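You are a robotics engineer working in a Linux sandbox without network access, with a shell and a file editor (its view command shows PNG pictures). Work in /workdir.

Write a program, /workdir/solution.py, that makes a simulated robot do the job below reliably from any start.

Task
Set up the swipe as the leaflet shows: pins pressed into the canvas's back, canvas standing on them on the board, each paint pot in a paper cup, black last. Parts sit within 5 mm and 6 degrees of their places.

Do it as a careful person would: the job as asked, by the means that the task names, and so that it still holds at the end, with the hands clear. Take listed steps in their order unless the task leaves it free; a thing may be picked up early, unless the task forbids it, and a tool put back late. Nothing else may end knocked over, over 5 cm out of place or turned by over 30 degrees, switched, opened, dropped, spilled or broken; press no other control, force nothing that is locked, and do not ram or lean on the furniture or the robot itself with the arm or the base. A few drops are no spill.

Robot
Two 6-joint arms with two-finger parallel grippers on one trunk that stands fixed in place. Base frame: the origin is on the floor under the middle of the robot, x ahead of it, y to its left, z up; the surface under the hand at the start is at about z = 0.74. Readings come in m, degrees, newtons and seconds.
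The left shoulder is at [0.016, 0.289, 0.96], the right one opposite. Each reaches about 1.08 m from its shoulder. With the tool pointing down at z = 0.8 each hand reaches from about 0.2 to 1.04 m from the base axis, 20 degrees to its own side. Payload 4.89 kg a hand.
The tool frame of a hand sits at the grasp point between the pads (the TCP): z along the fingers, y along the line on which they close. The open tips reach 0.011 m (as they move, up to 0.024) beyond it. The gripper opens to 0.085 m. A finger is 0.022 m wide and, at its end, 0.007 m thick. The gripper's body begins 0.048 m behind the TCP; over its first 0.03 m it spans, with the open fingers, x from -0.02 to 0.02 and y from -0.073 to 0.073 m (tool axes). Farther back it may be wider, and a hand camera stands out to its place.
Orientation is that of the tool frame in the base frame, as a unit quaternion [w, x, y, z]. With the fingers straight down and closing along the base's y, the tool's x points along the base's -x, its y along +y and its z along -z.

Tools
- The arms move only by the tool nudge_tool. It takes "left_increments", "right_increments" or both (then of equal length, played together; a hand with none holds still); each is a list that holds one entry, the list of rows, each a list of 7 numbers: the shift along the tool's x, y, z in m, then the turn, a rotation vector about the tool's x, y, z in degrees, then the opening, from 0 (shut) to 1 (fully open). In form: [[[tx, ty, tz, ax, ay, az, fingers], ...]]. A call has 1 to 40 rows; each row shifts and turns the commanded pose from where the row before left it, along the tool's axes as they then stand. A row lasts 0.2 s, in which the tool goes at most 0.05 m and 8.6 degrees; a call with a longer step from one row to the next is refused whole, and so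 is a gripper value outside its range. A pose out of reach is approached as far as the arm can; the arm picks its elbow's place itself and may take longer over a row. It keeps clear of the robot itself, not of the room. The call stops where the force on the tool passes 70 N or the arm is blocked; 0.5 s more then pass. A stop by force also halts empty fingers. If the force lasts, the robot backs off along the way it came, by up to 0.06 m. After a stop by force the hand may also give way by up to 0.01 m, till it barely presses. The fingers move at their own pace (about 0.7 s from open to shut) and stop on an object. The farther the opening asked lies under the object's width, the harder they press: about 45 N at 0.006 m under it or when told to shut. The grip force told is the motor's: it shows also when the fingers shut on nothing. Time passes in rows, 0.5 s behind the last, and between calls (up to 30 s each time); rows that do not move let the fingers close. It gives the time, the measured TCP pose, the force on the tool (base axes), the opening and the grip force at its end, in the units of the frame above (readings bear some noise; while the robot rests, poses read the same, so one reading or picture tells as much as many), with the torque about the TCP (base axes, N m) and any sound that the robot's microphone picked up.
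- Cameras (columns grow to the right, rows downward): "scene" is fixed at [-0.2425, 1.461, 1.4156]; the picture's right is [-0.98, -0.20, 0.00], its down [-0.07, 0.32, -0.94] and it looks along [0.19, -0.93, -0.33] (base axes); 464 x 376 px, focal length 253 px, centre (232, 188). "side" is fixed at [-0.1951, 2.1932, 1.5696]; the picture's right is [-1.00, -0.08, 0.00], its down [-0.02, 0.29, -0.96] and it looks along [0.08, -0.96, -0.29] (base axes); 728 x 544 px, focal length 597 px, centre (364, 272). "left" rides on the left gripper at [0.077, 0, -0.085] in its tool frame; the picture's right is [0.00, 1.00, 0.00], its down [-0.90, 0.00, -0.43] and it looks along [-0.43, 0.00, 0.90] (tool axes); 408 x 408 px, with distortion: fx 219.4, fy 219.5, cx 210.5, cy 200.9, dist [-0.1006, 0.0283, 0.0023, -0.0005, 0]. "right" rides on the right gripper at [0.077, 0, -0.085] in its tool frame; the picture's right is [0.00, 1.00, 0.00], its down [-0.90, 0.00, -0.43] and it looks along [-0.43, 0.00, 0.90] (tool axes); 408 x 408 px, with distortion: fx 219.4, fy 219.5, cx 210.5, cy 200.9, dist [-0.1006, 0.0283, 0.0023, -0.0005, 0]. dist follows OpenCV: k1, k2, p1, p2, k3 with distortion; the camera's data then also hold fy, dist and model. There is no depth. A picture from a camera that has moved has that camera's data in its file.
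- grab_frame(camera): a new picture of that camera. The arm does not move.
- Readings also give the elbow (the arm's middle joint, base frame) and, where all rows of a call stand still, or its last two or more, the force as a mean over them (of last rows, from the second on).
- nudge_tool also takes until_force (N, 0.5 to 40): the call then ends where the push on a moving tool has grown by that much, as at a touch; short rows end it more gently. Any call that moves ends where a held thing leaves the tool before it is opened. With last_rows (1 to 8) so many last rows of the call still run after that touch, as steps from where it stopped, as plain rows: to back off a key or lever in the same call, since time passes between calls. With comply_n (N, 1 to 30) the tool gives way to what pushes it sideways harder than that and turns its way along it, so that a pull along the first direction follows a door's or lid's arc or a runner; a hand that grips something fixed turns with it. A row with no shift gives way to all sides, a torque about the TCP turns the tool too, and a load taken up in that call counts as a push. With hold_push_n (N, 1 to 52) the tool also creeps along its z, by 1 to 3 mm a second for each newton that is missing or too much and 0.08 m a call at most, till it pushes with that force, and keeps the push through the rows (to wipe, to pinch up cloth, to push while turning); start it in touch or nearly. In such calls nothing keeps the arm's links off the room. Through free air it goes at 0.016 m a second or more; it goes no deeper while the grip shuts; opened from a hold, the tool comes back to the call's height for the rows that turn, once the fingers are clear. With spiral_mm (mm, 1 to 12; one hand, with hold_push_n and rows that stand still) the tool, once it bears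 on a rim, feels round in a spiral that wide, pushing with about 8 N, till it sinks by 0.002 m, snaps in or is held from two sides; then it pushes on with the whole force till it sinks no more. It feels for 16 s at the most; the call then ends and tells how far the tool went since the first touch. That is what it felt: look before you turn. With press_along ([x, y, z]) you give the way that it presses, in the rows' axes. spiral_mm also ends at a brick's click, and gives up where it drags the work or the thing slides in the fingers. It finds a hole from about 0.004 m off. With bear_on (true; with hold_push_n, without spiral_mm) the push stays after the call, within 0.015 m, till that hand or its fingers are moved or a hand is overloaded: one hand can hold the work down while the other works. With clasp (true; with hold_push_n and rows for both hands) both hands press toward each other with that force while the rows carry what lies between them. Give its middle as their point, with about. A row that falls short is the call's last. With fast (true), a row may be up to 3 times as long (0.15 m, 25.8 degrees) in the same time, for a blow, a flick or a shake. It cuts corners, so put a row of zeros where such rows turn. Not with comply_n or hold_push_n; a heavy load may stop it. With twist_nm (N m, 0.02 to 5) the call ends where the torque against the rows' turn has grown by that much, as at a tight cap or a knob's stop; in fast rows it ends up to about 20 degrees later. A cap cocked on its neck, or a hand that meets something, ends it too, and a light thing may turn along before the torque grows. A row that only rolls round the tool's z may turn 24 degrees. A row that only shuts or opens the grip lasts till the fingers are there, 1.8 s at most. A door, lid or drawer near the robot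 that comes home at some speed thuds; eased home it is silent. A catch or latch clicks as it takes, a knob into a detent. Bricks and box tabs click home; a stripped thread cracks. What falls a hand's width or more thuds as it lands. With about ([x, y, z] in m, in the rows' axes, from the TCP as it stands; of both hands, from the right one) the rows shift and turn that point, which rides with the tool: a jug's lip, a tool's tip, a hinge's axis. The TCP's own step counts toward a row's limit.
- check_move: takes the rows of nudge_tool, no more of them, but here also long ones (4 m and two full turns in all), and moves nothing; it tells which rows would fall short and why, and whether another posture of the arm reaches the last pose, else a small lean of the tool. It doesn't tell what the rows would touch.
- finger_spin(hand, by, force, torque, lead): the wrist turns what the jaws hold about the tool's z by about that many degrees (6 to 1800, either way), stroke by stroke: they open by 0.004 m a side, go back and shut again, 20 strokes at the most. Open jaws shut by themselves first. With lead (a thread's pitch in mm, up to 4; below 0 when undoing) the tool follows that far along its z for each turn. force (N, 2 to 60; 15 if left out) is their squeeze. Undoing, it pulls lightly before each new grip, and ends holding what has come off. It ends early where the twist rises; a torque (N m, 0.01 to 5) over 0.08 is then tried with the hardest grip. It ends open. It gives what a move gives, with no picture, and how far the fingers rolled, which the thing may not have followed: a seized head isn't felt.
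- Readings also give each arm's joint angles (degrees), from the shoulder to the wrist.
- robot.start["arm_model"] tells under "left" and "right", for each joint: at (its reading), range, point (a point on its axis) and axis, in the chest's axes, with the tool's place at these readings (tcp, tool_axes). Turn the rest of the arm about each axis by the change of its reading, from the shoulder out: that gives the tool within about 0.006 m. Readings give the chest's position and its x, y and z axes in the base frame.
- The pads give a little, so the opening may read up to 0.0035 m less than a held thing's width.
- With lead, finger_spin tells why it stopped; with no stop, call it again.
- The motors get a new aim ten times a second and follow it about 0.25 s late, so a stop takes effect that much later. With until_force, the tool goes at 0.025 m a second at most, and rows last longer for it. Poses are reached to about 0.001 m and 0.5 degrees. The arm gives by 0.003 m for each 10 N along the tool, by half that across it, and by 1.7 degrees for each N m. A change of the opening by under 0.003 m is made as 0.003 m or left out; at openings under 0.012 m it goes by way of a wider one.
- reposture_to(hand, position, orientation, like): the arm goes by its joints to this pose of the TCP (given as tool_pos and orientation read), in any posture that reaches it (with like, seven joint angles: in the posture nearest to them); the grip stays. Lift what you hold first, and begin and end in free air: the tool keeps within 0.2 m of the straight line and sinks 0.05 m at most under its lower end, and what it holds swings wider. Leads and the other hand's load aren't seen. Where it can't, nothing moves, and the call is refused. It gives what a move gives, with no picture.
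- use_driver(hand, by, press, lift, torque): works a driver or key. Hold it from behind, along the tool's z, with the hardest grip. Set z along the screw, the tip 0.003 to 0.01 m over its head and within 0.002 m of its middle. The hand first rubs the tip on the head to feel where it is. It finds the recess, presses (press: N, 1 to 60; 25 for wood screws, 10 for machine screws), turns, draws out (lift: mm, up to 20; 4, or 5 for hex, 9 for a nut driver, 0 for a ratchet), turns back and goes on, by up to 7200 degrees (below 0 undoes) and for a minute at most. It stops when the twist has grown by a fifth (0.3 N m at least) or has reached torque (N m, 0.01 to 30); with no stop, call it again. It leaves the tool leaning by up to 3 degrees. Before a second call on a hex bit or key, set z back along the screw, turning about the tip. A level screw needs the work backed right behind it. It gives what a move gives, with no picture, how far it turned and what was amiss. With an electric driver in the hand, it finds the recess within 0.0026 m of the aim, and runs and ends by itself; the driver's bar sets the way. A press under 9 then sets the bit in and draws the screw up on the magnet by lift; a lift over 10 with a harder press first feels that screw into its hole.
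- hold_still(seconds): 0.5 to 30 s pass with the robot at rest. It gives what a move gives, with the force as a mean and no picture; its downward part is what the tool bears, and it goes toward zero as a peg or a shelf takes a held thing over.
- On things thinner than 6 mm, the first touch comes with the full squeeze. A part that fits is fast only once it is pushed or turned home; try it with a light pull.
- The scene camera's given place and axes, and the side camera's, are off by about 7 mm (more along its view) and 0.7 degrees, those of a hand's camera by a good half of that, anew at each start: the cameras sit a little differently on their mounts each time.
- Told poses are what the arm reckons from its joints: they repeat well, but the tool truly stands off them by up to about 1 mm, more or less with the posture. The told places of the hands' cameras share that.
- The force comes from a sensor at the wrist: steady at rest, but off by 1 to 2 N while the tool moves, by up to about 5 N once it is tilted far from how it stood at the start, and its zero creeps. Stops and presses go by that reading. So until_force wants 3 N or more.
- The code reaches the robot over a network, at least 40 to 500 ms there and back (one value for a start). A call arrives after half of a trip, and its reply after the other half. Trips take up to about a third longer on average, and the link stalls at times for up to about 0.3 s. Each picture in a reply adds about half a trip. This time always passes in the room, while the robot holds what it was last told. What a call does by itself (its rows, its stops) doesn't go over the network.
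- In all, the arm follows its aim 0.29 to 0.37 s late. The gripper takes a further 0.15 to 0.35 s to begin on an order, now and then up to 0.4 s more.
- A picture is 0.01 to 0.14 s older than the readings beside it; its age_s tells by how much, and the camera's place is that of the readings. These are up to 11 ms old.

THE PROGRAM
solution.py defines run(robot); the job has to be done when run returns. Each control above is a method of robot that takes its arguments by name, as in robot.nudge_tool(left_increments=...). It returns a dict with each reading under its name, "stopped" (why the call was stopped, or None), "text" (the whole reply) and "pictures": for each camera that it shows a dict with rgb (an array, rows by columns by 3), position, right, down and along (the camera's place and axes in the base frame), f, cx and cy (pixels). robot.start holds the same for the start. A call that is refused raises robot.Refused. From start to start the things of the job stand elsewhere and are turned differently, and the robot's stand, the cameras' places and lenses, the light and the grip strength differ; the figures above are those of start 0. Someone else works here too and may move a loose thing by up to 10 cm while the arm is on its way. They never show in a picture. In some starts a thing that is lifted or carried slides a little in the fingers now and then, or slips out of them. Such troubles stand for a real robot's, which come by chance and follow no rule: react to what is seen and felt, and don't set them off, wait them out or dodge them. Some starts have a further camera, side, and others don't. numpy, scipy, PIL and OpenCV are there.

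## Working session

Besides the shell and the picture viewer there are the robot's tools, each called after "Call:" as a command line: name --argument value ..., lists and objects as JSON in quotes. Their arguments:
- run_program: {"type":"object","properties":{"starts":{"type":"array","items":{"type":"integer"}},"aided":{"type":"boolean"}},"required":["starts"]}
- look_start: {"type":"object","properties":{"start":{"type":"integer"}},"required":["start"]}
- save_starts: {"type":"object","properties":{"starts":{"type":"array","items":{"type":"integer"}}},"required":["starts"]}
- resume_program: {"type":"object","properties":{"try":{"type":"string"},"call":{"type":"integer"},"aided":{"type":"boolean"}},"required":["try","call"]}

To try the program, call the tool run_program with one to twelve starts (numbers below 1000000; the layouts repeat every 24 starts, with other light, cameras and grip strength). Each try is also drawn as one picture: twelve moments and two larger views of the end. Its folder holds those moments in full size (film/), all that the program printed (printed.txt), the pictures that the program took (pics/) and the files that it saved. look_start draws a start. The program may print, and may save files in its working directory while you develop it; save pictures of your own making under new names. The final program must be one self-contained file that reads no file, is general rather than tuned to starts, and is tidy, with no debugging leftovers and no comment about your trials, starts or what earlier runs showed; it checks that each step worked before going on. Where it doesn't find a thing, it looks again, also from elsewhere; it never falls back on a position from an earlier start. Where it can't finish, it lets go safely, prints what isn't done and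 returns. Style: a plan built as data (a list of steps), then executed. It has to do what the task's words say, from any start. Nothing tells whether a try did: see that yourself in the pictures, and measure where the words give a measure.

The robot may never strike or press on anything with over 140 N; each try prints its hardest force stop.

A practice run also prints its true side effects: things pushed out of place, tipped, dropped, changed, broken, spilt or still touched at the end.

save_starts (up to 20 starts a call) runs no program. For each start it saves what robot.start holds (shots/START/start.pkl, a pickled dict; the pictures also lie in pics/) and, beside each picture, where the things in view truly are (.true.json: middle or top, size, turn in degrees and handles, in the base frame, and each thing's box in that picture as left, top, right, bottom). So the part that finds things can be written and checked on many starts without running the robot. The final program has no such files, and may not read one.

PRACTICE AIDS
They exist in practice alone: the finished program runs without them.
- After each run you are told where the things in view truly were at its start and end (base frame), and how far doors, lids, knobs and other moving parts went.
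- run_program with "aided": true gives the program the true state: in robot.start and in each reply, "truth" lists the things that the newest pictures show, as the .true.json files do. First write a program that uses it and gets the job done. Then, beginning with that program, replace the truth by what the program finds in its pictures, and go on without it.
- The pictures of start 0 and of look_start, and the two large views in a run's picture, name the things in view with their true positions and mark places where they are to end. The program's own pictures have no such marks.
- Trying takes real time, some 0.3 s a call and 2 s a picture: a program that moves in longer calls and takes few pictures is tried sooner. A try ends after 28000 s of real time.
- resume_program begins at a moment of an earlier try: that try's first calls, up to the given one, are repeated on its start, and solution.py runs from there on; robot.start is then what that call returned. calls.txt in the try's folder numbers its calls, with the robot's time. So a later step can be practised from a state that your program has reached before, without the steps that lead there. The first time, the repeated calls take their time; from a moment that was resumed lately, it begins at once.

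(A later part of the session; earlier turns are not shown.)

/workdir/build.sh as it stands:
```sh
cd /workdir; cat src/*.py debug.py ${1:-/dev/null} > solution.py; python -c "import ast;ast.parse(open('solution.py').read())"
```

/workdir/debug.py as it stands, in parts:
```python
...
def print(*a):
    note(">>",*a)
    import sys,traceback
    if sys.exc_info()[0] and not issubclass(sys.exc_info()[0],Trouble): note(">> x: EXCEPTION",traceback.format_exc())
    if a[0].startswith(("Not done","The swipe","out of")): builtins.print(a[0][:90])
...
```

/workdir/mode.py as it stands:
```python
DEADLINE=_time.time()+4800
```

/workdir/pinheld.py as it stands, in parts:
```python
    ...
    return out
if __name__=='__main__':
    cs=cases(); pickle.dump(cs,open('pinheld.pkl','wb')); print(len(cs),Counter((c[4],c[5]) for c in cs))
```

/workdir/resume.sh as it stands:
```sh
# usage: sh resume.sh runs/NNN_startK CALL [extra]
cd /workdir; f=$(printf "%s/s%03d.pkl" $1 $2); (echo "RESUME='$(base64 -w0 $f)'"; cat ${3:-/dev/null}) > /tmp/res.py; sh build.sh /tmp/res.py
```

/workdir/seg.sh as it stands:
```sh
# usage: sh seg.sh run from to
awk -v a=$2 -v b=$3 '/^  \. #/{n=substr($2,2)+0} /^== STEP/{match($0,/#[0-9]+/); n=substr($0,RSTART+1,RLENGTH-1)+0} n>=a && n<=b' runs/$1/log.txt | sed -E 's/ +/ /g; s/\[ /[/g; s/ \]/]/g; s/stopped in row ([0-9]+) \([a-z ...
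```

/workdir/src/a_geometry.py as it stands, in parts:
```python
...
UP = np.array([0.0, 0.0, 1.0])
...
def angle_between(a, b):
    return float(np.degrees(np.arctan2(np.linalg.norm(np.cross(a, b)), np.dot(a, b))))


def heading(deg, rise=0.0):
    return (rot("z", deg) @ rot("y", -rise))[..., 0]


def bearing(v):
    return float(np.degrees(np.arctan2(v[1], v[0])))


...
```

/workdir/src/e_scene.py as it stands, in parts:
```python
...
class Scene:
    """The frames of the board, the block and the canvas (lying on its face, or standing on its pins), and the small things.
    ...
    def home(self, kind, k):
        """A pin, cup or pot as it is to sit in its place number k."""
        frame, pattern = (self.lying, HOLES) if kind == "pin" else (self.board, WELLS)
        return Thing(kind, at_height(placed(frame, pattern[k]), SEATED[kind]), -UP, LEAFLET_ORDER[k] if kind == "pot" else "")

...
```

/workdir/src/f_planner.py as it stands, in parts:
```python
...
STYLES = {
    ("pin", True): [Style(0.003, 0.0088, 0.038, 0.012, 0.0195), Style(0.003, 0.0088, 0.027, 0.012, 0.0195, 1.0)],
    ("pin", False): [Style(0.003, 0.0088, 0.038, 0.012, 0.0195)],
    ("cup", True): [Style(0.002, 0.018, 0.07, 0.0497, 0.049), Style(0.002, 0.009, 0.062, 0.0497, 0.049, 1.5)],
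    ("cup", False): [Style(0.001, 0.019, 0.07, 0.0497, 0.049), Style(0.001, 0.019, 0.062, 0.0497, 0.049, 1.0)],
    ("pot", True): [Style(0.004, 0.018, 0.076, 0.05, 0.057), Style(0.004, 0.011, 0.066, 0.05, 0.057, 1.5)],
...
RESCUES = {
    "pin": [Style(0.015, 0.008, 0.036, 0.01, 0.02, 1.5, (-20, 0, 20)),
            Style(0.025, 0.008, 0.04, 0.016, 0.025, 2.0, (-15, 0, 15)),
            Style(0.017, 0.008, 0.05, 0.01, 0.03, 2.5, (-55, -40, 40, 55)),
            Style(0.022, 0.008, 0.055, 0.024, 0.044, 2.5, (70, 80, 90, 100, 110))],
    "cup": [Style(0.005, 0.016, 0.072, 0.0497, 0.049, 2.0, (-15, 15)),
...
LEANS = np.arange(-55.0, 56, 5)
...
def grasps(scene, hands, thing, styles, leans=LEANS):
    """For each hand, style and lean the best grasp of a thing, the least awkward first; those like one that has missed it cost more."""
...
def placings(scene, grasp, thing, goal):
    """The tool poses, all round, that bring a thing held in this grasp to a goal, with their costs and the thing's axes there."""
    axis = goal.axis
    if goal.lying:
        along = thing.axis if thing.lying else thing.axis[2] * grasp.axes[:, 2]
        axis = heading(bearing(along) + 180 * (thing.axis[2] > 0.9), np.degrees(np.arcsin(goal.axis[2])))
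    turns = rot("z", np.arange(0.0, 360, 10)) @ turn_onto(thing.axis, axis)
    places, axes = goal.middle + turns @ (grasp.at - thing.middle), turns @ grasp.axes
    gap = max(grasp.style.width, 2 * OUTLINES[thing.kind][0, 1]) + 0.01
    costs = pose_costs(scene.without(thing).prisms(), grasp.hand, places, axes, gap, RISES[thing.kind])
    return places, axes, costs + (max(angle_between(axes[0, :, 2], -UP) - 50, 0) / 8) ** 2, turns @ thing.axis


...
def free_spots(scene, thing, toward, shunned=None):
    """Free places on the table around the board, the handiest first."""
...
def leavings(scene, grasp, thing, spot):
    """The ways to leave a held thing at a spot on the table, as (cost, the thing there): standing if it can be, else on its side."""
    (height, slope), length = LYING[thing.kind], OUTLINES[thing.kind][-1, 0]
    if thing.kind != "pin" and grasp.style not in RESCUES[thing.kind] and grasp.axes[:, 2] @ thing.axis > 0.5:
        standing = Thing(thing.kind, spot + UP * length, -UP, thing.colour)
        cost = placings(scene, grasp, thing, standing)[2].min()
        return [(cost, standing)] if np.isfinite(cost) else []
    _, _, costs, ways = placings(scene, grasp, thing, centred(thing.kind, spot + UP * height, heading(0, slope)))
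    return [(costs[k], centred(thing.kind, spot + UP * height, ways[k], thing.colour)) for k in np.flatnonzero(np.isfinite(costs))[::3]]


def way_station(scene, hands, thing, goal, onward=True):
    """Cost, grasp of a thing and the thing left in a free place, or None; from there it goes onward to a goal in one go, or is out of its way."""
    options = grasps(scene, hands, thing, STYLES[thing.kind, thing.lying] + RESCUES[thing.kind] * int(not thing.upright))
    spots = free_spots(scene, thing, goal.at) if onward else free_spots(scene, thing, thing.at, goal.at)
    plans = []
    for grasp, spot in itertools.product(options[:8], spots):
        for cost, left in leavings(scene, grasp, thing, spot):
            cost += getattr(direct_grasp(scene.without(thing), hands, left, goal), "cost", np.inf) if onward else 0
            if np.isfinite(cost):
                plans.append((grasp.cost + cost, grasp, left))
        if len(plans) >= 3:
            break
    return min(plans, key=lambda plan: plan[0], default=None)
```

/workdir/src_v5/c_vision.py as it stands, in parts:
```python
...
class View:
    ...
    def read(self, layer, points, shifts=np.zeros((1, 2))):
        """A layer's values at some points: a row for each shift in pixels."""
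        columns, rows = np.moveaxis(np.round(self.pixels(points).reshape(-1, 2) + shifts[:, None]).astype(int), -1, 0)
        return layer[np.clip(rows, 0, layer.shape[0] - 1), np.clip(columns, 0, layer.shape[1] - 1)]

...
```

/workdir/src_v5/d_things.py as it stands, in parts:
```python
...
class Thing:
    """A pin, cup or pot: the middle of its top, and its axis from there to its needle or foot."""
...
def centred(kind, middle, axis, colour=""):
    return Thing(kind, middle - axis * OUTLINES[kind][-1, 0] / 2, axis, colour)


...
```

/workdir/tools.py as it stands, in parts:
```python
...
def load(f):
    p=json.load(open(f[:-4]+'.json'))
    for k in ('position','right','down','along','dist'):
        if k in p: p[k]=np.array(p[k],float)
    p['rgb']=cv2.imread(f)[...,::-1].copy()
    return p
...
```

View /workdir/runs/038_start51/film.png

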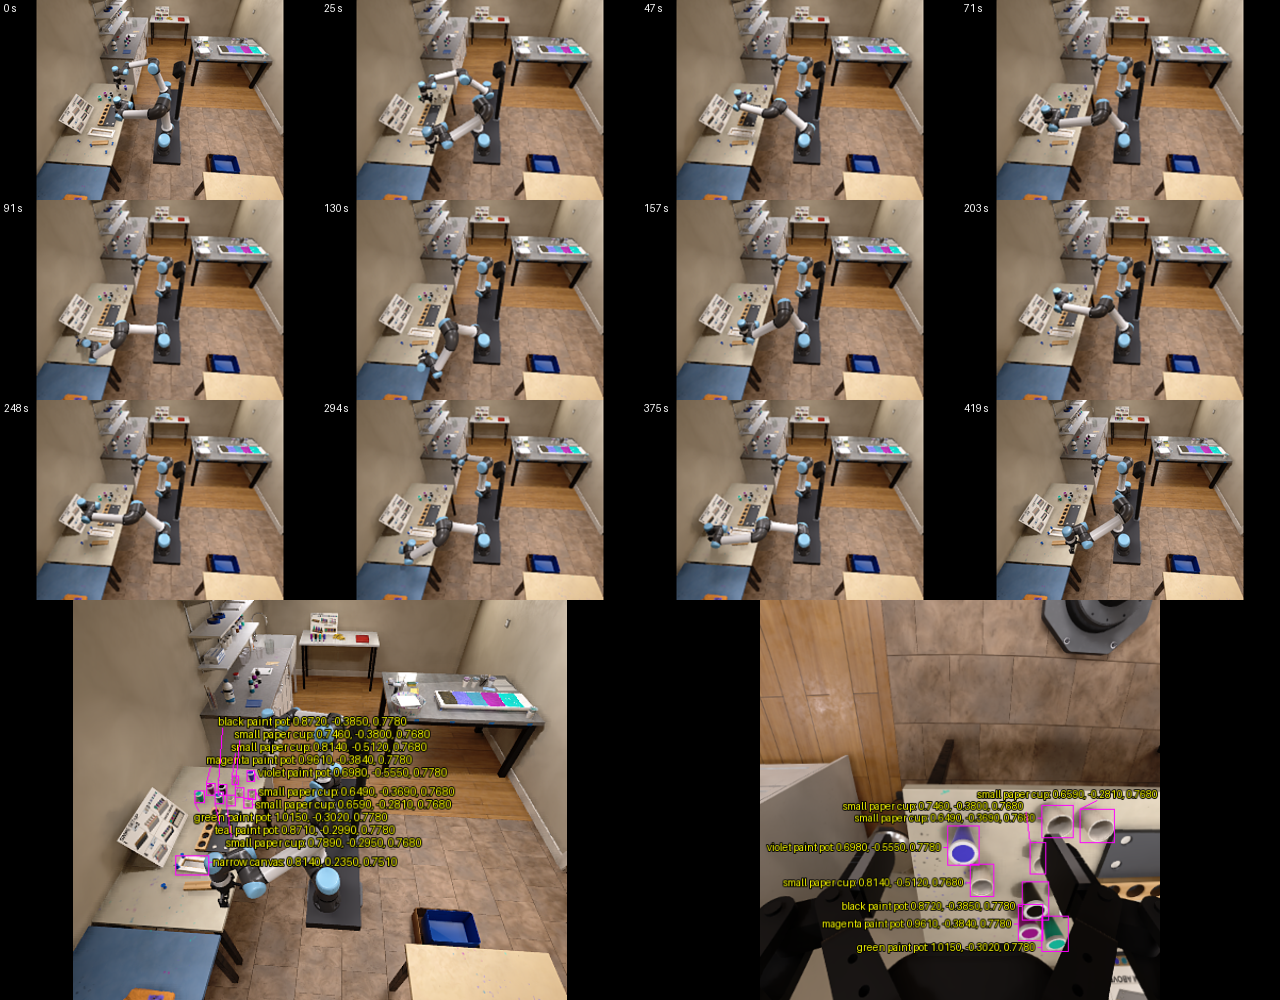

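```bash
cd /workdir && cat > t11.py <<'E'
exec(open('dev.py').read())
def scene_of(f):
    st=pickle.load(open(f,'rb'))
    sc=Scene(); vars(sc).update(st['scene']); sc.loose=[Thing(**t) for t in st['scene']['loose']]; return sc
class H: pass
L,R=H(),H(); L.side='left'; R.side='right'
if __name__=='__main__':
  sc=scene_of('runs/038_start51/s119.pkl')
  print(sc.block,sc.lying,sc.holes,[(t.kind,t.at,t.axis) for t in sc.loose if t.kind=='pin'])
  pin=[t for t in sc.loose if t.kind=='pin'][0]
  goal=sc.home('pin',sc.holes.index('empty'))
  opts=grasps(sc,[L,R],pin,STYLES['pin',False]+RESCUES['pin'])
  spots=free_spots(sc,pin,goal.at)
  for g in opts:
    lv=[leavings(sc,g,pin,s) for s in spots[:6]]
    print(g.hand.side,g.style.station,round(g.cost,1),round(angle_between(g.axes[:,2],-UP)),round(g.axes[2,0],2),round(bearing(g.axes[:,2])),g.at,[len(l) for l in lv])
E
python t11.py; sh seg.sh 038_start51 26 37 170
```

```text
[0.7866 0.3645 6.09  ] [ 0.8142  0.235  -3.7106] ['pin', 'empty', 'pin', 'pin'] [('pin', array([0.989 , 0.3849, 0.74  ]), array([0., 0., 1.]))]
left 0.015 2.3 15 -0.26 0 [0.9859 0.3849 0.7728] [0, 0, 0, 0, 0, 0]
left 0.015 2.3 10 -0.17 0 [0.987  0.3849 0.7723] [0, 0, 0, 0, 0, 0]
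left 0.015 2.3 15 0.26 -30 [0.9863 0.3864 0.7728] [0, 0, 0, 0, 0, 0]
left 0.015 2.3 20 -0.34 -10 [0.9847 0.3856 0.7731] [0, 0, 0, 0, 0, 0]
left 0.015 2.4 10 0.17 -30 [0.9873 0.3858 0.7723] [0, 0, 0, 0, 0, 0]
left 0.015 2.4 20 0.34 -40 [0.9857 0.3876 0.7731] [0, 0, 0, 0, 0, 0]
left 0.015 2.5 25 -0.42 -10 [0.9835 0.3858 0.7731] [0, 0, 0, 0, 0, 0]
left 0.015 2.5 25 0.42 -40 [0.9847 0.3884 0.7731] [0, 0, 0, 0, 0, 0]
left 0.015 2.6 30 -0.5 -30 [0.9831 0.3883 0.773 ] [0, 0, 0, 0, 0, 0]
left 0.015 2.6 30 0.5 -40 [0.9838 0.3892 0.773 ] [0, 0, 0, 0, 0, 0]
left 0.015 2.8 5 -0.09 0 [0.9881 0.3849 0.7716] [0, 0, 0, 0, 0, 0]
left 0.025 2.8 15 -0.26 0 [0.9859 0.3849 0.7825] [0, 0, 0, 0, 0, 0]
left 0.025 2.8 15 0.26 -30 [0.9863 0.3864 0.7825] [0, 0, 0, 0, 0, 0]
left 0.025 2.8 10 -0.17 0 [0.9871 0.3849 0.782 ] [0, 0, 0, 0, 0, 0]
left 0.025 2.8 20 -0.34 0 [0.9848 0.3849 0.7828] [0, 0, 0, 0, 0, 0]
left 0.015 2.8 35 -0.57 -30 [0.982  0.3889 0.7727] [0, 0, 0, 0, 0, 0]
left 0.015 2.9 5 0.09 -20 [0.9881 0.3852 0.7716] [0, 0, 0, 0, 0, 0]
left 0.015 2.9 35 0.57 -40 [0.9828 0.39   0.7727] [0, 0, 0, 0, 0, 0]
left 0.025 2.9 10 0.17 -30 [0.9873 0.3858 0.782 ] [0, 0, 0, 0, 0, 0]
left 0.025 2.9 20 0.34 -40 [0.9857 0.3876 0.7828] [0, 0, 0, 0, 0, 0]
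left 0.025 3.0 25 -0.42 -10 [0.9836 0.3858 0.7829] [0, 0, 0, 0, 0, 0]
left 0.025 3.0 25 0.42 -40 [0.9848 0.3883 0.7829] [0, 0, 0, 0, 0, 0]
left 0.015 3.1 40 -0.64 -30 [0.981  0.3895 0.7722] [0, 0, 0, 0, 0, 0]
left 0.015 3.1 40 0.64 50 [0.983  0.3778 0.7722] [0, 0, 0, 0, 0, 0]
left 0.025 3.1 30 -0.5 -20 [0.9827 0.3871 0.7828] [0, 0, 0, 0, 0, 0]
left 0.025 3.1 30 0.5 -40 [0.9839 0.3891 0.7828] [0, 0, 0, 0, 0, 0]
left 0.017 3.3 15 -0.26 0 [0.986  0.3849 0.7742] [0, 0, 0, 0, 0, 0]
left 0.022 3.3 15 -0.26 0 [0.9865 0.3849 0.7776] [0, 0, 0, 0, 0, 0]
left 0.017 3.3 10 -0.17 0 [0.9871 0.3849 0.7737] [0, 0, 0, 0, 0, 0]
left 0.022 3.3 10 -0.17 0 [0.9874 0.3849 0.7771] [0, 0, 0, 0, 0, 0]
left 0.017 3.3 15 0.26 -30 [0.9864 0.3863 0.7742] [0, 0, 0, 0, 0, 0]
left 0.022 3.3 15 0.26 -30 [0.9868 0.3861 0.7776] [0, 0, 0, 0, 0, 0]
left 0.017 3.3 20 -0.34 0 [0.9849 0.3849 0.7745] [0, 0, 0, 0, 0, 0]
left 0.022 3.3 20 -0.34 0 [0.9854 0.3849 0.7779] [0, 0, 0, 0, 0, 0]
left 0.025 3.3 35 -0.57 -30 [0.9821 0.3888 0.7825] [0, 0, 0, 0, 0, 0]
left 0.025 3.4 35 0.57 -40 [0.9829 0.3899 0.7825] [0, 0, 0, 0, 0, 0]
left 0.025 3.4 5 -0.09 0 [0.9881 0.3849 0.7813] [0, 0, 0, 0, 0, 0]
left 0.017 3.4 10 0.17 -30 [0.9874 0.3858 0.7737] [0, 0, 0, 0, 0, 0]
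left 0.022 3.4 10 0.17 -30 [0.9876 0.3856 0.7771] [0, 0, 0, 0, 0, 0]
left 0.017 3.4 20 0.34 -40 [0.9858 0.3875 0.7745] [0, 0, 0, 0, 0, 0]
left 0.022 3.4 20 0.34 -40 [0.9863 0.3871 0.7779] [0, 0, 0, 0, 0, 0]
left 0.015 3.4 45 -0.71 -30 [0.9801 0.39   0.7716] [0, 0, 0, 0, 0, 0]
left 0.015 3.4 45 0.71 50 [0.9824 0.377  0.7716] [0, 0, 0, 0, 0, 0]
left 0.022 3.5 25 -0.42 -10 [0.9844 0.3857 0.7781] [0, 0, 0, 0, 0, 0]
left 0.017 3.5 25 -0.42 -10 [0.9838 0.3858 0.7746] [0, 0, 0, 0, 0, 0]
left 0.025 3.5 5 0.09 -20 [0.9881 0.3852 0.7813] [0, 0, 0, 0, 0, 0]
left 0.017 3.5 25 0.42 -40 [0.9849 0.3882 0.7746] [0, 0, 0, 0, 0, 0]
left 0.022 3.5 25 0.42 -40 [0.9854 0.3878 0.7781] [0, 0, 0, 0, 0, 0]
left 0.025 3.6 40 -0.64 -30 [0.9811 0.3894 0.7821] [0, 0, 0, 0, 0, 0]
left 0.025 3.6 40 0.64 50 [0.9832 0.378  0.7821] [0, 0, 0, 0, 0, 0]
left 0.022 3.6 30 -0.5 -30 [0.9841 0.3877 0.7781] [0, 0, 0, 0, 0, 0]
left 0.017 3.6 30 -0.5 -30 [0.9833 0.3881 0.7745] [0, 0, 0, 0, 0, 0]
left 0.017 3.6 30 0.5 -40 [0.984  0.389  0.7745] [0, 0, 0, 0, 0, 0]
left 0.022 3.6 30 0.5 -40 [0.9846 0.3885 0.7781] [0, 0, 0, 0, 0, 0]
left 0.017 3.8 5 -0.09 0 [0.9881 0.3849 0.773 ] [0, 0, 0, 0, 0, 0]
left 0.015 3.8 50 0.77 -40 [0.9804 0.392  0.7707] [0, 0, 0, 0, 0, 0]
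left 0.022 3.8 5 -0.09 0 [0.9882 0.3849 0.7764] [0, 0, 0, 0, 0, 0]
left 0.022 3.8 35 -0.57 -30 [0.9831 0.3882 0.7779] [0, 0, 0, 0, 0, 0]
left 0.017 3.8 35 -0.57 -30 [0.9823 0.3887 0.7742] [0, 0, 0, 0, 0, 0]
left 0.022 3.9 35 0.57 -40 [0.9838 0.3892 0.7779] [0, 0, 0, 0, 0, 0]
left 0.017 3.9 35 0.57 -40 [0.9831 0.3898 0.7742] [0, 0, 0, 0, 0, 0]
left 0.017 3.9 5 0.09 -20 [0.9882 0.3852 0.773 ] [0, 0, 0, 0, 0, 0]
left 0.025 3.9 45 -0.71 -30 [0.9802 0.3899 0.7814] [0, 0, 0, 0, 0, 0]
left 0.022 3.9 5 0.09 -20 [0.9883 0.3851 0.7764] [0, 0, 0, 0, 0, 0]
left 0.025 3.9 45 0.71 50 [0.9825 0.3771 0.7814] [0, 0, 0, 0, 0, 0]
left 0.022 4.1 40 -0.64 -30 [0.9822 0.3887 0.7775] [0, 0, 0, 0, 0, 0]
left 0.017 4.1 40 -0.64 -30 [0.9813 0.3893 0.7738] [0, 0, 0, 0, 0, 0]
left 0.022 4.1 40 0.64 50 [0.984  0.3789 0.7775] [0, 0, 0, 0, 0, 0]
left 0.017 4.1 40 0.64 50 [0.9833 0.3781 0.7738] [0, 0, 0, 0, 0, 0]
left 0.015 4.2 55 0.82 -30 [0.9787 0.3908 0.7696] [0, 0, 0, 0, 0, 0]
left 0.025 4.2 50 -0.77 -30 [0.9794 0.3904 0.7805] [0, 0, 0, 0, 0, 0]
left 0.025 4.3 50 0.77 -40 [0.9805 0.3919 0.7805] [0, 0, 0, 0, 0, 0]
left 0.022 4.4 45 -0.71 -30 [0.9814 0.3892 0.777 ] [0, 0, 0, 0, 0, 0]
left 0.017 4.4 45 -0.71 -30 [0.9804 0.3898 0.7731] [0, 0, 0, 0, 0, 0]
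left 0.022 4.4 45 0.71 50 [0.9834 0.3782 0.777 ] [0, 0, 0, 0, 0, 0]
left 0.017 4.4 45 0.71 50 [0.9826 0.3773 0.7731] [0, 0, 0, 0, 0, 0]
left 0.025 4.7 55 0.82 -40 [0.98   0.3924 0.7795] [0, 0, 0, 0, 0, 0]
left 0.022 4.7 50 -0.77 -30 [0.9808 0.3896 0.7762] [0, 0, 0, 0, 0, 0]
left 0.022 4.8 50 0.77 -40 [0.9817 0.3909 0.7762] [0, 0, 0, 0, 0, 0]
left 0.017 4.8 50 0.77 -40 [0.9808 0.3917 0.7723] [0, 0, 0, 0, 0, 0]
left 0.022 5.2 55 0.82 -40 [0.9813 0.3913 0.7753] [0, 0, 0, 0, 0, 0]
left 0.017 5.2 55 0.82 -40 [0.9802 0.3922 0.7713] [0, 0, 0, 0, 0, 0]
 . #27 84.0 l [1.0182 0.3705 0.8062] e[-0.4 -0.1 0.9] F[-1. 0.5 -0.3] g0.0376 0.0 
 look v013 left
 hover pin [0.9368 -1.0564 0.] 0.10048812405475044 0.88 0.79
 . #29 86.0 l [1.019 0.3698 0.8049] e[-1. 0.1 0.5] F[-0.9 0.5 -0.6] g0.0376 0.0 
 . #30 88.9 l [1.0193 0.3696 0.7652] e[-0.7 -0.1 0.4] F[-0.5 0.7 -0.2] g0.0376 0.1 
 . #31 91.3 l [1.0193 0.3695 0.7653] e[-0.7 -0.2 0.5] F[-0.6 0.1 0.] g0.0195 41.1 
 . #32 93.5 l [1.0111 0.3515 0.8186] e[76.9 162.1 -5.5] F[-0.7 1.1 -0.2] g0.012 0.0 @7 the held thing left 
 look v014 left
 tight [-0.0242 -0.0257 -0.0458] 0.07 0.01 0.012 0.0
 TRUTH pin prior-true [77. -0.7 19.3] tilt 92 180 gone [0.989, 0.385, 0.762]
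>> pin 1 pressed into the canvas: the pin has slipped out
 . #34 95.9 l [1.011 0.3514 0.8588] e[-0.1 -0.1 0.2] F[-0.8 0.9 -0.7] g0.012 0.2 
 . #35 105.0 l [0.8194 0.2156 0.9702] e[-0.4 0.3 0.1] F[0.5 0. 0.1] g0.0851 0.2 
 . #36 106.0 l [0.8194 0.2156 0.9701] e[-0.4 0.3 -0.] F[0.5 0.2 0.3] g0.0851 0.2 
 look v015 left
 holes [0.8138 0.2358 -3.8787] ['empty', 'empty', 'empty', 'empty'] [(array([0.8686, 0.4163]), 0.76), (array([0.9886, 0.3848]), 0.91), (array([0.6427, 0.3821]), 0.86), (a
== STEP pin 1 pressed into the canvas #37 real 224 cpu 10
```

```bash
cd /workdir && grep -n "thing.axis\[2\] > 0.9" -B3 -A2 src_v*/f_planner.py | head -50; python - <<'E'
def sub(f,a,b,n=1):
    s=open(f).read(); assert s.count(a)==n,(f,a,s.count(a)); open(f,'w').write(s.replace(a,b))
F='src/f_planner.py'
sub(F,"heading(bearing(along) + 180 * (thing.axis[2] > 0.9), np","heading(bearing(along), np")
sub(F,'''    options = grasps(scene, hands, thing, STYLES[thing.kind, thing.lying] + RESCUES[thing.kind] * int(not thing.upright))
''','''    leans = LEANS[np.abs(LEANS) >= 35] if thing.kind == "pin" and not thing.lying else LEANS
    options = grasps(scene, hands, thing, STYLES[thing.kind, thing.lying] + RESCUES[thing.kind] * int(not thing.upright), leans)
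''')
E
cat > t12.py <<'E'
from t11 import *
sc=scene_of('runs/038_start51/s119.pkl')
pin=[t for t in sc.loose if t.kind=='pin'][0]
goal=sc.home('pin',sc.holes.index('empty'))
opts=grasps(sc,[L,R],pin,STYLES['pin',False]+RESCUES['pin'],LEANS[np.abs(LEANS)>=35])
spots=free_spots(sc,pin,goal.at)
for g in opts:
    lv=[leavings(sc,g,pin,s) for s in spots[:6]]
    print(g.hand.side,g.style.station,round(g.cost,1),round(angle_between(g.axes[:,2],-UP)),round(g.axes[2,0],2),round(bearing(g.axes[:,2])),g.at,[len(l) for l in lv])
st=way_station(sc,[L,R],pin,goal); print(st[0],st[1].style,angle_between(st[1].axes[:,2],-UP),st[2])
E
python t12.py
```

```text
src_v1/f_planner.py-81-    axis = goal.axis
src_v1/f_planner.py-82-    if not goal.upright:
src_v1/f_planner.py-83-        along = thing.axis if abs(thing.axis[2]) < 0.9 else thing.axis[2] * grasp.axes[:, 2]
src_v1/f_planner.py:84:        axis = heading(bearing(along) + 180 * (thing.axis[2] > 0.9), np.degrees(np.arcsin(goal.axis[2])))
src_v1/f_planner.py-85-    turns = rot("z", np.arange(0.0, 360, 10)) @ turn_onto(thing.axis, axis)
src_v1/f_planner.py-86-    places, axes = goal.middle + turns @ (grasp.at - thing.middle), turns @ grasp.axes
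--
src_v2/f_planner.py-81-    axis = goal.axis
src_v2/f_planner.py-82-    if not goal.upright:
src_v2/f_planner.py-83-        along = thing.axis if abs(thing.axis[2]) < 0.9 else thing.axis[2] * grasp.axes[:, 2]
src_v2/f_planner.py:84:        axis = heading(bearing(along) + 180 * (thing.axis[2] > 0.9), np.degrees(np.arcsin(goal.axis[2])))
src_v2/f_planner.py-85-    turns = rot("z", np.arange(0.0, 360, 10)) @ turn_onto(thing.axis, axis)
src_v2/f_planner.py-86-    places, axes = goal.middle + turns @ (grasp.at - thing.middle), turns @ grasp.axes
--
src_v3/f_planner.py-82-    axis = goal.axis
src_v3/f_planner.py-83-    if not goal.upright:
src_v3/f_planner.py-84-        along = thing.axis if abs(thing.axis[2]) < 0.9 else thing.axis[2] * grasp.axes[:, 2]
src_v3/f_planner.py:85:        axis = heading(bearing(along) + 180 * (thing.axis[2] > 0.9), np.degrees(np.arcsin(goal.axis[2])))
src_v3/f_planner.py-86-    turns = rot("z", np.arange(0.0, 360, 10)) @ turn_onto(thing.axis, axis)
src_v3/f_planner.py-87-    places, axes = goal.middle + turns @ (grasp.at - thing.middle), turns @ grasp.axes
--
src_v4/f_planner.py-96-    axis = goal.axis
src_v4/f_planner.py-97-    if goal.lying:
src_v4/f_planner.py-98-        along = thing.axis if thing.lying else thing.axis[2] * grasp.axes[:, 2]
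src_v4/f_planner.py:99:        axis = heading(bearing(along) + 180 * (thing.axis[2] > 0.9), np.degrees(np.arcsin(goal.axis[2])))
src_v4/f_planner.py-100-    turns = rot("z", np.arange(0.0, 360, 10)) @ turn_onto(thing.axis, axis)
src_v4/f_planner.py-101-    places, axes = goal.middle + turns @ (grasp.at - thing.middle), turns @ grasp.axes
--
src_v5/f_planner.py-98-    axis = goal.axis
src_v5/f_planner.py-99-    if goal.lying:
src_v5/f_planner.py-100-        along = thing.axis if thing.lying else thing.axis[2] * grasp.axes[:, 2]
src_v5/f_planner.py:101:        axis = heading(bearing(along) + 180 * (thing.axis[2] > 0.9), np.degrees(np.arcsin(goal.axis[2])))
src_v5/f_planner.py-102-    turns = rot("z", np.arange(0.0, 360, 10)) @ turn_onto(thing.axis, axis)
src_v5/f_planner.py-103-    places, axes = goal.middle + turns @ (grasp.at - thing.middle), turns @ grasp.axes
left 0.015 2.8 35 -0.57 -30 [0.982  0.3889 0.7727] [0, 0, 0, 0, 0, 0]
left 0.015 2.9 35 0.57 -40 [0.9828 0.39   0.7727] [0, 0, 0, 0, 0, 0]
left 0.015 3.1 40 -0.64 -30 [0.981  0.3895 0.7722] [0, 0, 0, 0, 0, 0]
left 0.015 3.1 40 0.64 50 [0.983  0.3778 0.7722] [0, 0, 0, 0, 0, 0]
left 0.025 3.3 35 -0.57 -30 [0.9821 0.3888 0.7825] [0, 0, 0, 0, 0, 0]
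left 0.025 3.4 35 0.57 -40 [0.9829 0.3899 0.7825] [0, 0, 0, 0, 0, 0]
left 0.015 3.4 45 -0.71 -30 [0.9801 0.39   0.7716] [0, 0, 0, 0, 0, 0]
left 0.015 3.4 45 0.71 50 [0.9824 0.377  0.7716] [0, 0, 0, 0, 0, 0]
left 0.025 3.6 40 -0.64 -30 [0.9811 0.3894 0.7821] [0, 0, 0, 0, 0, 0]
left 0.025 3.6 40 0.64 50 [0.9832 0.378  0.7821] [0, 0, 0, 0, 0, 0]
left 0.015 3.8 50 0.77 -40 [0.9804 0.392  0.7707] [0, 0, 0, 0, 0, 0]
left 0.022 3.8 35 -0.57 -30 [0.9831 0.3882 0.7779] [0, 0, 0, 0, 0, 0]
left 0.017 3.8 35 -0.57 -30 [0.9823 0.3887 0.7742] [0, 0, 0, 0, 0, 0]
left 0.022 3.9 35 0.57 -40 [0.9838 0.3892 0.7779] [0, 0, 0, 0, 0, 0]
left 0.017 3.9 35 0.57 -40 [0.9831 0.3898 0.7742] [0, 0, 0, 0, 0, 0]
left 0.025 3.9 45 -0.71 -30 [0.9802 0.3899 0.7814] [0, 0, 0, 0, 0, 0]
left 0.025 3.9 45 0.71 50 [0.9825 0.3771 0.7814] [0, 0, 0, 0, 0, 0]
left 0.022 4.1 40 -0.64 -30 [0.9822 0.3887 0.7775] [0, 0, 0, 0, 0, 0]
left 0.017 4.1 40 -0.64 -30 [0.9813 0.3893 0.7738] [0, 0, 0, 0, 0, 0]
left 0.022 4.1 40 0.64 50 [0.984  0.3789 0.7775] [0, 0, 0, 0, 0, 0]
left 0.017 4.1 40 0.64 50 [0.9833 0.3781 0.7738] [0, 0, 0, 0, 0, 0]
left 0.015 4.2 55 0.82 -30 [0.9787 0.3908 0.7696] [0, 0, 0, 0, 0, 0]
left 0.025 4.2 50 -0.77 -30 [0.9794 0.3904 0.7805] [0, 0, 0, 0, 0, 0]
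left 0.025 4.3 50 0.77 -40 [0.9805 0.3919 0.7805] [0, 0, 0, 0, 0, 0]
left 0.022 4.4 45 -0.71 -30 [0.9814 0.3892 0.777 ] [0, 0, 0, 0, 0, 0]
left 0.017 4.4 45 -0.71 -30 [0.9804 0.3898 0.7731] [0, 0, 0, 0, 0, 0]
left 0.022 4.4 45 0.71 50 [0.9834 0.3782 0.777 ] [0, 0, 0, 0, 0, 0]
left 0.017 4.4 45 0.71 50 [0.9826 0.3773 0.7731] [0, 0, 0, 0, 0, 0]
left 0.025 4.7 55 0.82 -40 [0.98   0.3924 0.7795] [0, 0, 0, 0, 0, 0]
left 0.022 4.7 50 -0.77 -30 [0.9808 0.3896 0.7762] [0, 0, 0, 0, 0, 0]
left 0.022 4.8 50 0.77 -40 [0.9817 0.3909 0.7762] [0, 0, 0, 0, 0, 0]
left 0.017 4.8 50 0.77 -40 [0.9808 0.3917 0.7723] [0, 0, 0, 0, 0, 0]
left 0.022 5.2 55 0.82 -40 [0.9813 0.3913 0.7753] [0, 0, 0, 0, 0, 0]
left 0.017 5.2 55 0.82 -40 [0.9802 0.3922 0.7713] [0, 0, 0, 0, 0, 0]Traceback (most recent call last):
  File "/workdir/t12.py", line 10, in <module>
    st=way_station(sc,[L,R],pin,goal); print(st[0],st[1].style,angle_between(st[1].axes[:,2],-UP),st[2])
                                             ~~^^^
TypeError: 'NoneType' object is not subscriptable
```

```bash
cd /workdir && python - <<'E'
def sub(f,a,b,n=1):
    s=open(f).read(); assert s.count(a)==n,(f,a,s.count(a)); open(f,'w').write(s.replace(a,b))
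F='src/f_planner.py'
sub(F,'''    _, _, costs, ways = placings(scene, grasp, thing, centred(thing.kind, spot + UP * height, heading(0, slope)))
    return [(costs[k], centred(thing.kind, spot + UP * height, ways[k], thing.colour)) for k in np.flatnonzero(np.isfinite(costs))[::3]]
''','''    middle = spot + UP * (height if thing.lying else height + 0.004)
    _, _, costs, ways = placings(scene, grasp, thing, centred(thing.kind, middle, heading(0, slope)))
    return [(costs[k], centred(thing.kind, middle, ways[k], thing.colour)) for k in np.flatnonzero(np.isfinite(costs))[::3]]
''')
E
python t12.py | tail -36
```

```text
left 0.015 2.8 35 -0.57 -30 [0.982  0.3889 0.7727] [6, 12, 12, 12, 8, 3]
left 0.015 2.9 35 0.57 -40 [0.9828 0.39   0.7727] [0, 0, 0, 0, 0, 0]
left 0.015 3.1 40 -0.64 -30 [0.981  0.3895 0.7722] [6, 12, 12, 12, 9, 4]
left 0.015 3.1 40 0.64 50 [0.983  0.3778 0.7722] [5, 9, 8, 8, 7, 2]
left 0.025 3.3 35 -0.57 -30 [0.9821 0.3888 0.7825] [6, 12, 12, 12, 9, 3]
left 0.025 3.4 35 0.57 -40 [0.9829 0.3899 0.7825] [0, 0, 0, 0, 0, 0]
left 0.015 3.4 45 -0.71 -30 [0.9801 0.39   0.7716] [6, 12, 12, 12, 10, 4]
left 0.015 3.4 45 0.71 50 [0.9824 0.377  0.7716] [5, 9, 9, 9, 10, 3]
left 0.025 3.6 40 -0.64 -30 [0.9811 0.3894 0.7821] [6, 12, 12, 12, 9, 3]
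left 0.025 3.6 40 0.64 50 [0.9832 0.378  0.7821] [5, 9, 8, 8, 7, 2]
left 0.015 3.8 50 0.77 -40 [0.9804 0.392  0.7707] [7, 11, 11, 11, 11, 5]
left 0.022 3.8 35 -0.57 -30 [0.9831 0.3882 0.7779] [6, 12, 12, 12, 7, 3]
left 0.017 3.8 35 -0.57 -30 [0.9823 0.3887 0.7742] [6, 12, 12, 12, 9, 3]
left 0.022 3.9 35 0.57 -40 [0.9838 0.3892 0.7779] [0, 0, 0, 0, 0, 0]
left 0.017 3.9 35 0.57 -40 [0.9831 0.3898 0.7742] [0, 0, 0, 0, 0, 0]
left 0.025 3.9 45 -0.71 -30 [0.9802 0.3899 0.7814] [6, 12, 12, 12, 10, 3]
left 0.025 3.9 45 0.71 50 [0.9825 0.3771 0.7814] [5, 10, 10, 9, 10, 3]
left 0.022 4.1 40 -0.64 -30 [0.9822 0.3887 0.7775] [6, 12, 12, 12, 8, 4]
left 0.017 4.1 40 -0.64 -30 [0.9813 0.3893 0.7738] [6, 12, 12, 12, 9, 3]
left 0.022 4.1 40 0.64 50 [0.984  0.3789 0.7775] [5, 9, 8, 8, 8, 2]
left 0.017 4.1 40 0.64 50 [0.9833 0.3781 0.7738] [5, 9, 8, 8, 8, 2]
left 0.015 4.2 55 0.82 -30 [0.9787 0.3908 0.7696] [7, 12, 12, 11, 11, 5]
left 0.025 4.2 50 -0.77 -30 [0.9794 0.3904 0.7805] [7, 12, 12, 12, 12, 4]
left 0.025 4.3 50 0.77 -40 [0.9805 0.3919 0.7805] [7, 11, 11, 11, 11, 4]
left 0.022 4.4 45 -0.71 -30 [0.9814 0.3892 0.777 ] [6, 12, 12, 12, 8, 4]
left 0.017 4.4 45 -0.71 -30 [0.9804 0.3898 0.7731] [6, 12, 12, 12, 10, 4]
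left 0.022 4.4 45 0.71 50 [0.9834 0.3782 0.777 ] [5, 10, 10, 9, 9, 2]
left 0.017 4.4 45 0.71 50 [0.9826 0.3773 0.7731] [5, 9, 10, 9, 10, 3]
left 0.025 4.7 55 0.82 -40 [0.98   0.3924 0.7795] [7, 12, 12, 11, 11, 4]
left 0.022 4.7 50 -0.77 -30 [0.9808 0.3896 0.7762] [7, 12, 12, 12, 9, 4]
left 0.022 4.8 50 0.77 -40 [0.9817 0.3909 0.7762] [7, 11, 11, 11, 9, 4]
left 0.017 4.8 50 0.77 -40 [0.9808 0.3917 0.7723] [7, 11, 11, 11, 11, 4]
left 0.022 5.2 55 0.82 -40 [0.9813 0.3913 0.7753] [7, 12, 12, 11, 11, 4]
left 0.017 5.2 55 0.82 -40 [0.9802 0.3922 0.7713] [7, 12, 12, 11, 11, 4]
6.73147168352846 Style(station=0.015, depth=0.008, opening=0.036, closing=0.01, width=0.02, cost=1.5, skews=(-20, 0, 20), lean=55.0) 35.0 Thing(kind='pin', at=array([0.6499, 0.4515, 0.7542]), axis=array([-0.6403, -0.7631,  0.0872]), colour='', score=1.0, evidence=1.0)
```

```bash
cd /workdir && printf "DEADLINE=_time.time()+1500\nSKIP=lambda job,name: not ('pin' in name or 'camera' in name)\n" > mode.py; sh resume.sh runs/038_start51 115 mode.py; sed -n 113,118p runs/038_start51/calls.txt | cut -c1-150
```

```text
113 315.5 s nudge_tool
114 321.5 s nudge_tool
115 321.7 s grab_frame
116 328.9 s nudge_tool
117 329.2 s grab_frame
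118 335.8 s nudge_tool
```

Call:
resume_program --try "038_start51" --call 115 --aided true

```text
start 51: the program ran to its end; ended at 400 s after 30 calls; force stops 0; side effects: none; picture: runs/039_start51/film.png
truly, at the start (base frame, m): narrow canvas middle [0.814, 0.236, 0.751], turned -4.0 degrees; small paper cup middle [0.659, -0.281, 0.768], turned -1.0 degrees; green paint pot middle [1.015, -0.302, 0.778], turned 9.0 degrees; small paper cup middle [0.649, -0.369, 0.768], turned 8.0 degrees; magenta paint pot middle [0.961, -0.384, 0.778], turned -98.0 degrees; small paper cup middle [0.814, -0.512, 0.768], turned -15.0 degrees; teal paint pot middle [0.871, -0.299, 0.778], turned 176.0 degrees; small paper cup middle [0.789, -0.295, 0.768], turned -20.0 degrees; violet paint pot middle [0.698, -0.555, 0.778], turned -145.0 degrees; small paper cup middle [0.746, -0.38, 0.768], turned 25.0 degrees; black paint pot middle [0.872, -0.385, 0.778], turned 18.0 degrees; blue push pin middle [0.686, 0.463, 0.752], turned -178.0 degrees; blue push pin middle [0.644, 0.36, 0.752], turned 164.0 degrees; blue push pin middle [1.044, 0.357, 0.752], turned 78.0 degrees; blue push pin middle [0.882, 0.4, 0.752], turned -162.0 degrees; pin block middle [0.787, 0.365, 0.75], turned -84.0 degrees
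truly, at the end (base frame, m): narrow canvas middle [0.814, 0.235, 0.751], turned -4.0 degrees; small paper cup middle [0.659, -0.281, 0.768], turned -1.0 degrees; green paint pot middle [1.015, -0.302, 0.778], turned 9.0 degrees; small paper cup middle [0.649, -0.369, 0.768], turned 8.0 degrees; magenta paint pot middle [0.961, -0.384, 0.778], turned -98.0 degrees; small paper cup middle [0.814, -0.512, 0.768], turned -15.0 degrees; teal paint pot middle [0.871, -0.299, 0.778], turned 176.0 degrees; small paper cup middle [0.789, -0.295, 0.768], turned -20.0 degrees; violet paint pot middle [0.698, -0.555, 0.778], turned -145.0 degrees; small paper cup middle [0.746, -0.38, 0.768], turned 25.0 degrees; black paint pot middle [0.872, -0.385, 0.778], turned 18.0 degrees; blue push pin middle [0.95, 0.189, 0.771], turned 175.0 degrees; blue push pin middle [0.955, 0.263, 0.771], turned -173.0 degrees; blue push pin middle [0.678, 0.281, 0.771], turned -145.0 degrees; blue push pin middle [0.673, 0.207, 0.771], turned -168.0 degrees; pin block middle [0.787, 0.365, 0.75], turned -84.0 degrees
The swipe is set up.
```

```bash
cd /workdir && sh seg.sh 039_start51 115 150 150 | head -70
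```

```text
== STEP pin 4 pressed into the canvas #115 real 701 cpu 1
 . #116 325.9 l [0.9988 0.3856 0.8749] e[-0.5 -0.2 -1.9] F[-0.2 0.5 0.2] g0.0851 0.1 
 look v040 left
 plan pin [0.9887 0.3846 0.74] [0. 0. 1.] 0.96
 None (6.7, 'left', (-20, 0, 20), 35, array([0.6499, 0.4515, 0.7542]), array([-0.6403, -0.7631, 0.0872]))
 . #118 331.9 l [0.982 0.3886 0.8113] e[0.2 -0. -1.4] F[-0.2 0.8 -0.1] g0.0355 0.1 
 look v041 left
 hover pin [0.4674 0.0326 0.] 0.0 0.91 0.83
 . #120 333.9 l [0.9821 0.3888 0.8124] e[0.1 0.1 -1.8] F[-0.5 0.7 -0.4] g0.0355 0.0 
 . #121 336.9 l [0.9818 0.3885 0.7732] e[-0.2 -0.2 -1.3] F[-0.3 0.4 -0.3] g0.0355 0.1 
 . #122 338.6 l [0.9818 0.3886 0.7734] e[-0.2 -0.1 -1.1] F[-0.6 0.6 0.4] g0.0248 41.6 
 . #123 345.1 l [0.6287 0.4272 0.7888] e[-0.1 0.4 -1.6] F[0. 1.3 -0.3] g0.0248 41.9 
 look v042 left
 tight [-0.2373 -0.1254 -0.4044] 0.86 0.8 0.0248 41.9
 TRUTH pin prior-true [0.8 0.5 0.2] tilt 95 95 seen-true [0.3 0.4 -0.1] 94
 . #125 347.1 l [0.6296 0.4269 0.7861] e[0.3 0.2 -1.2] F[-0.6 1.2 -0.1] g0.0248 42.5 
 . #126 349.9 l [0.6291 0.4263 0.7643] e[-0.2 -0.4 5.4] F[0.6 1.4 0.5] g0.0248 41.8 @10 the force on the to
 . #127 351.5 l [0.6291 0.4263 0.7643] e[0. 0. 0.] F[0. 1.6 -0.5] g0.0355 0.1 
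 . #128 353.6 l [0.629 0.4261 0.8043] e[-0.1 -0.2 0.] F[-0.4 1.3 -0.8] g0.0355 0.0 
 . #129 360.3 l [0.6656 0.4392 0.8877] e[-0.2 0.2 -0.1] F[-0.5 0.2 -1.] g0.0851 0.1 
 look v043 left
 plan pin [0.6486 0.4498 0.7502] [-0.6514 -0.7537 0.0872] 0.86
 ('left', 0.038, 3.2, 50) None
 . #131 365.7 l [0.6539 0.4553 0.8049] e[0.6 -0. -0.4] F[-0.5 0.2 0.5] g0.0381 0.0 
 look v044 left
 hover pin [-0.1482 -0.5819 0.] 0.02483143119715588 0.87 0.8
 . #133 367.7 l [0.6529 0.4553 0.805] e[0.3 0.5 -0.7] F[0. 0.6 0.4] g0.0381 0.1 
 . #134 370.7 l [0.6529 0.4548 0.7656] e[0.3 0. -0.4] F[0.3 0.1 0.5] g0.0381 0.0 
 . #135 373.1 l [0.6529 0.4548 0.7656] e[0.3 0. -0.4] F[0.4 0.5 1.] g0.0195 42.5 
 . #136 380.0 l [0.6632 0.2759 0.8241] e[0.1 -0.2 0.4] F[-0.8 1.5 -0.4] g0.0195 41.5 
 look v045 left
 tight [0.5267 0.4406 0.3151] 0.96 0.87 0.0195 41.5
 TRUTH pin prior-true [-0.1 -1.1 -0.3] tilt 0 2 seen-true [0.1 -0.3 0.4] 1
 hole [0.6787 0.281 0.762] [0.6783 0.2811 0.793]
 . #138 382.0 l [0.6628 0.275 0.8159] e[-0.4 0.2 0.8] F[-1.4 1.6 -0.1] g0.0195 41.1 
 . #139 383.6 l [0.6641 0.2748 0.8149] e[0.3 0.3 0.3] F[-0.3 1.3 -0.4] g0.0195 42.1 
 . #140 385.1 l [0.6633 0.2742 0.8158] e[0.3 -0.2 0.7] F[-0.5 1.4 -0.8] g0.0195 41.9 
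 . #141 389.5 l [0.6631 0.2746 0.798] e[0.1 0.2 -17.1] F[0. 1.5 1.] g0.0195 41.1 @3 it sank and bears ag the left tool went since the first touch: [0.
 pressed True [-0.2265 -0.0849 -14.4307] 389.5 @3 it sank and bears again, or is held from two sides
 . #142 391.1 l [0.6631 0.2746 0.7979] e[0. 0. -0.1] F[0.1 0.8 -0.3] g0.0304 0.0 
 . #143 393.2 l [0.6635 0.2747 0.8378] e[0.4 0.1 -0.2] F[-0.6 1.2 -1.] g0.0304 0.0 
 . #144 399.3 l [0.8196 0.2153 0.9696] e[0. 0.6 -0.5] F[-0.7 1.3 0.] g0.0848 0.1 
 look v046 left
 holes [0.8137 0.2349 -3.5951] ['pin', 'pin', 'pin', 'pin'] []
>> The swipe is set up.
```

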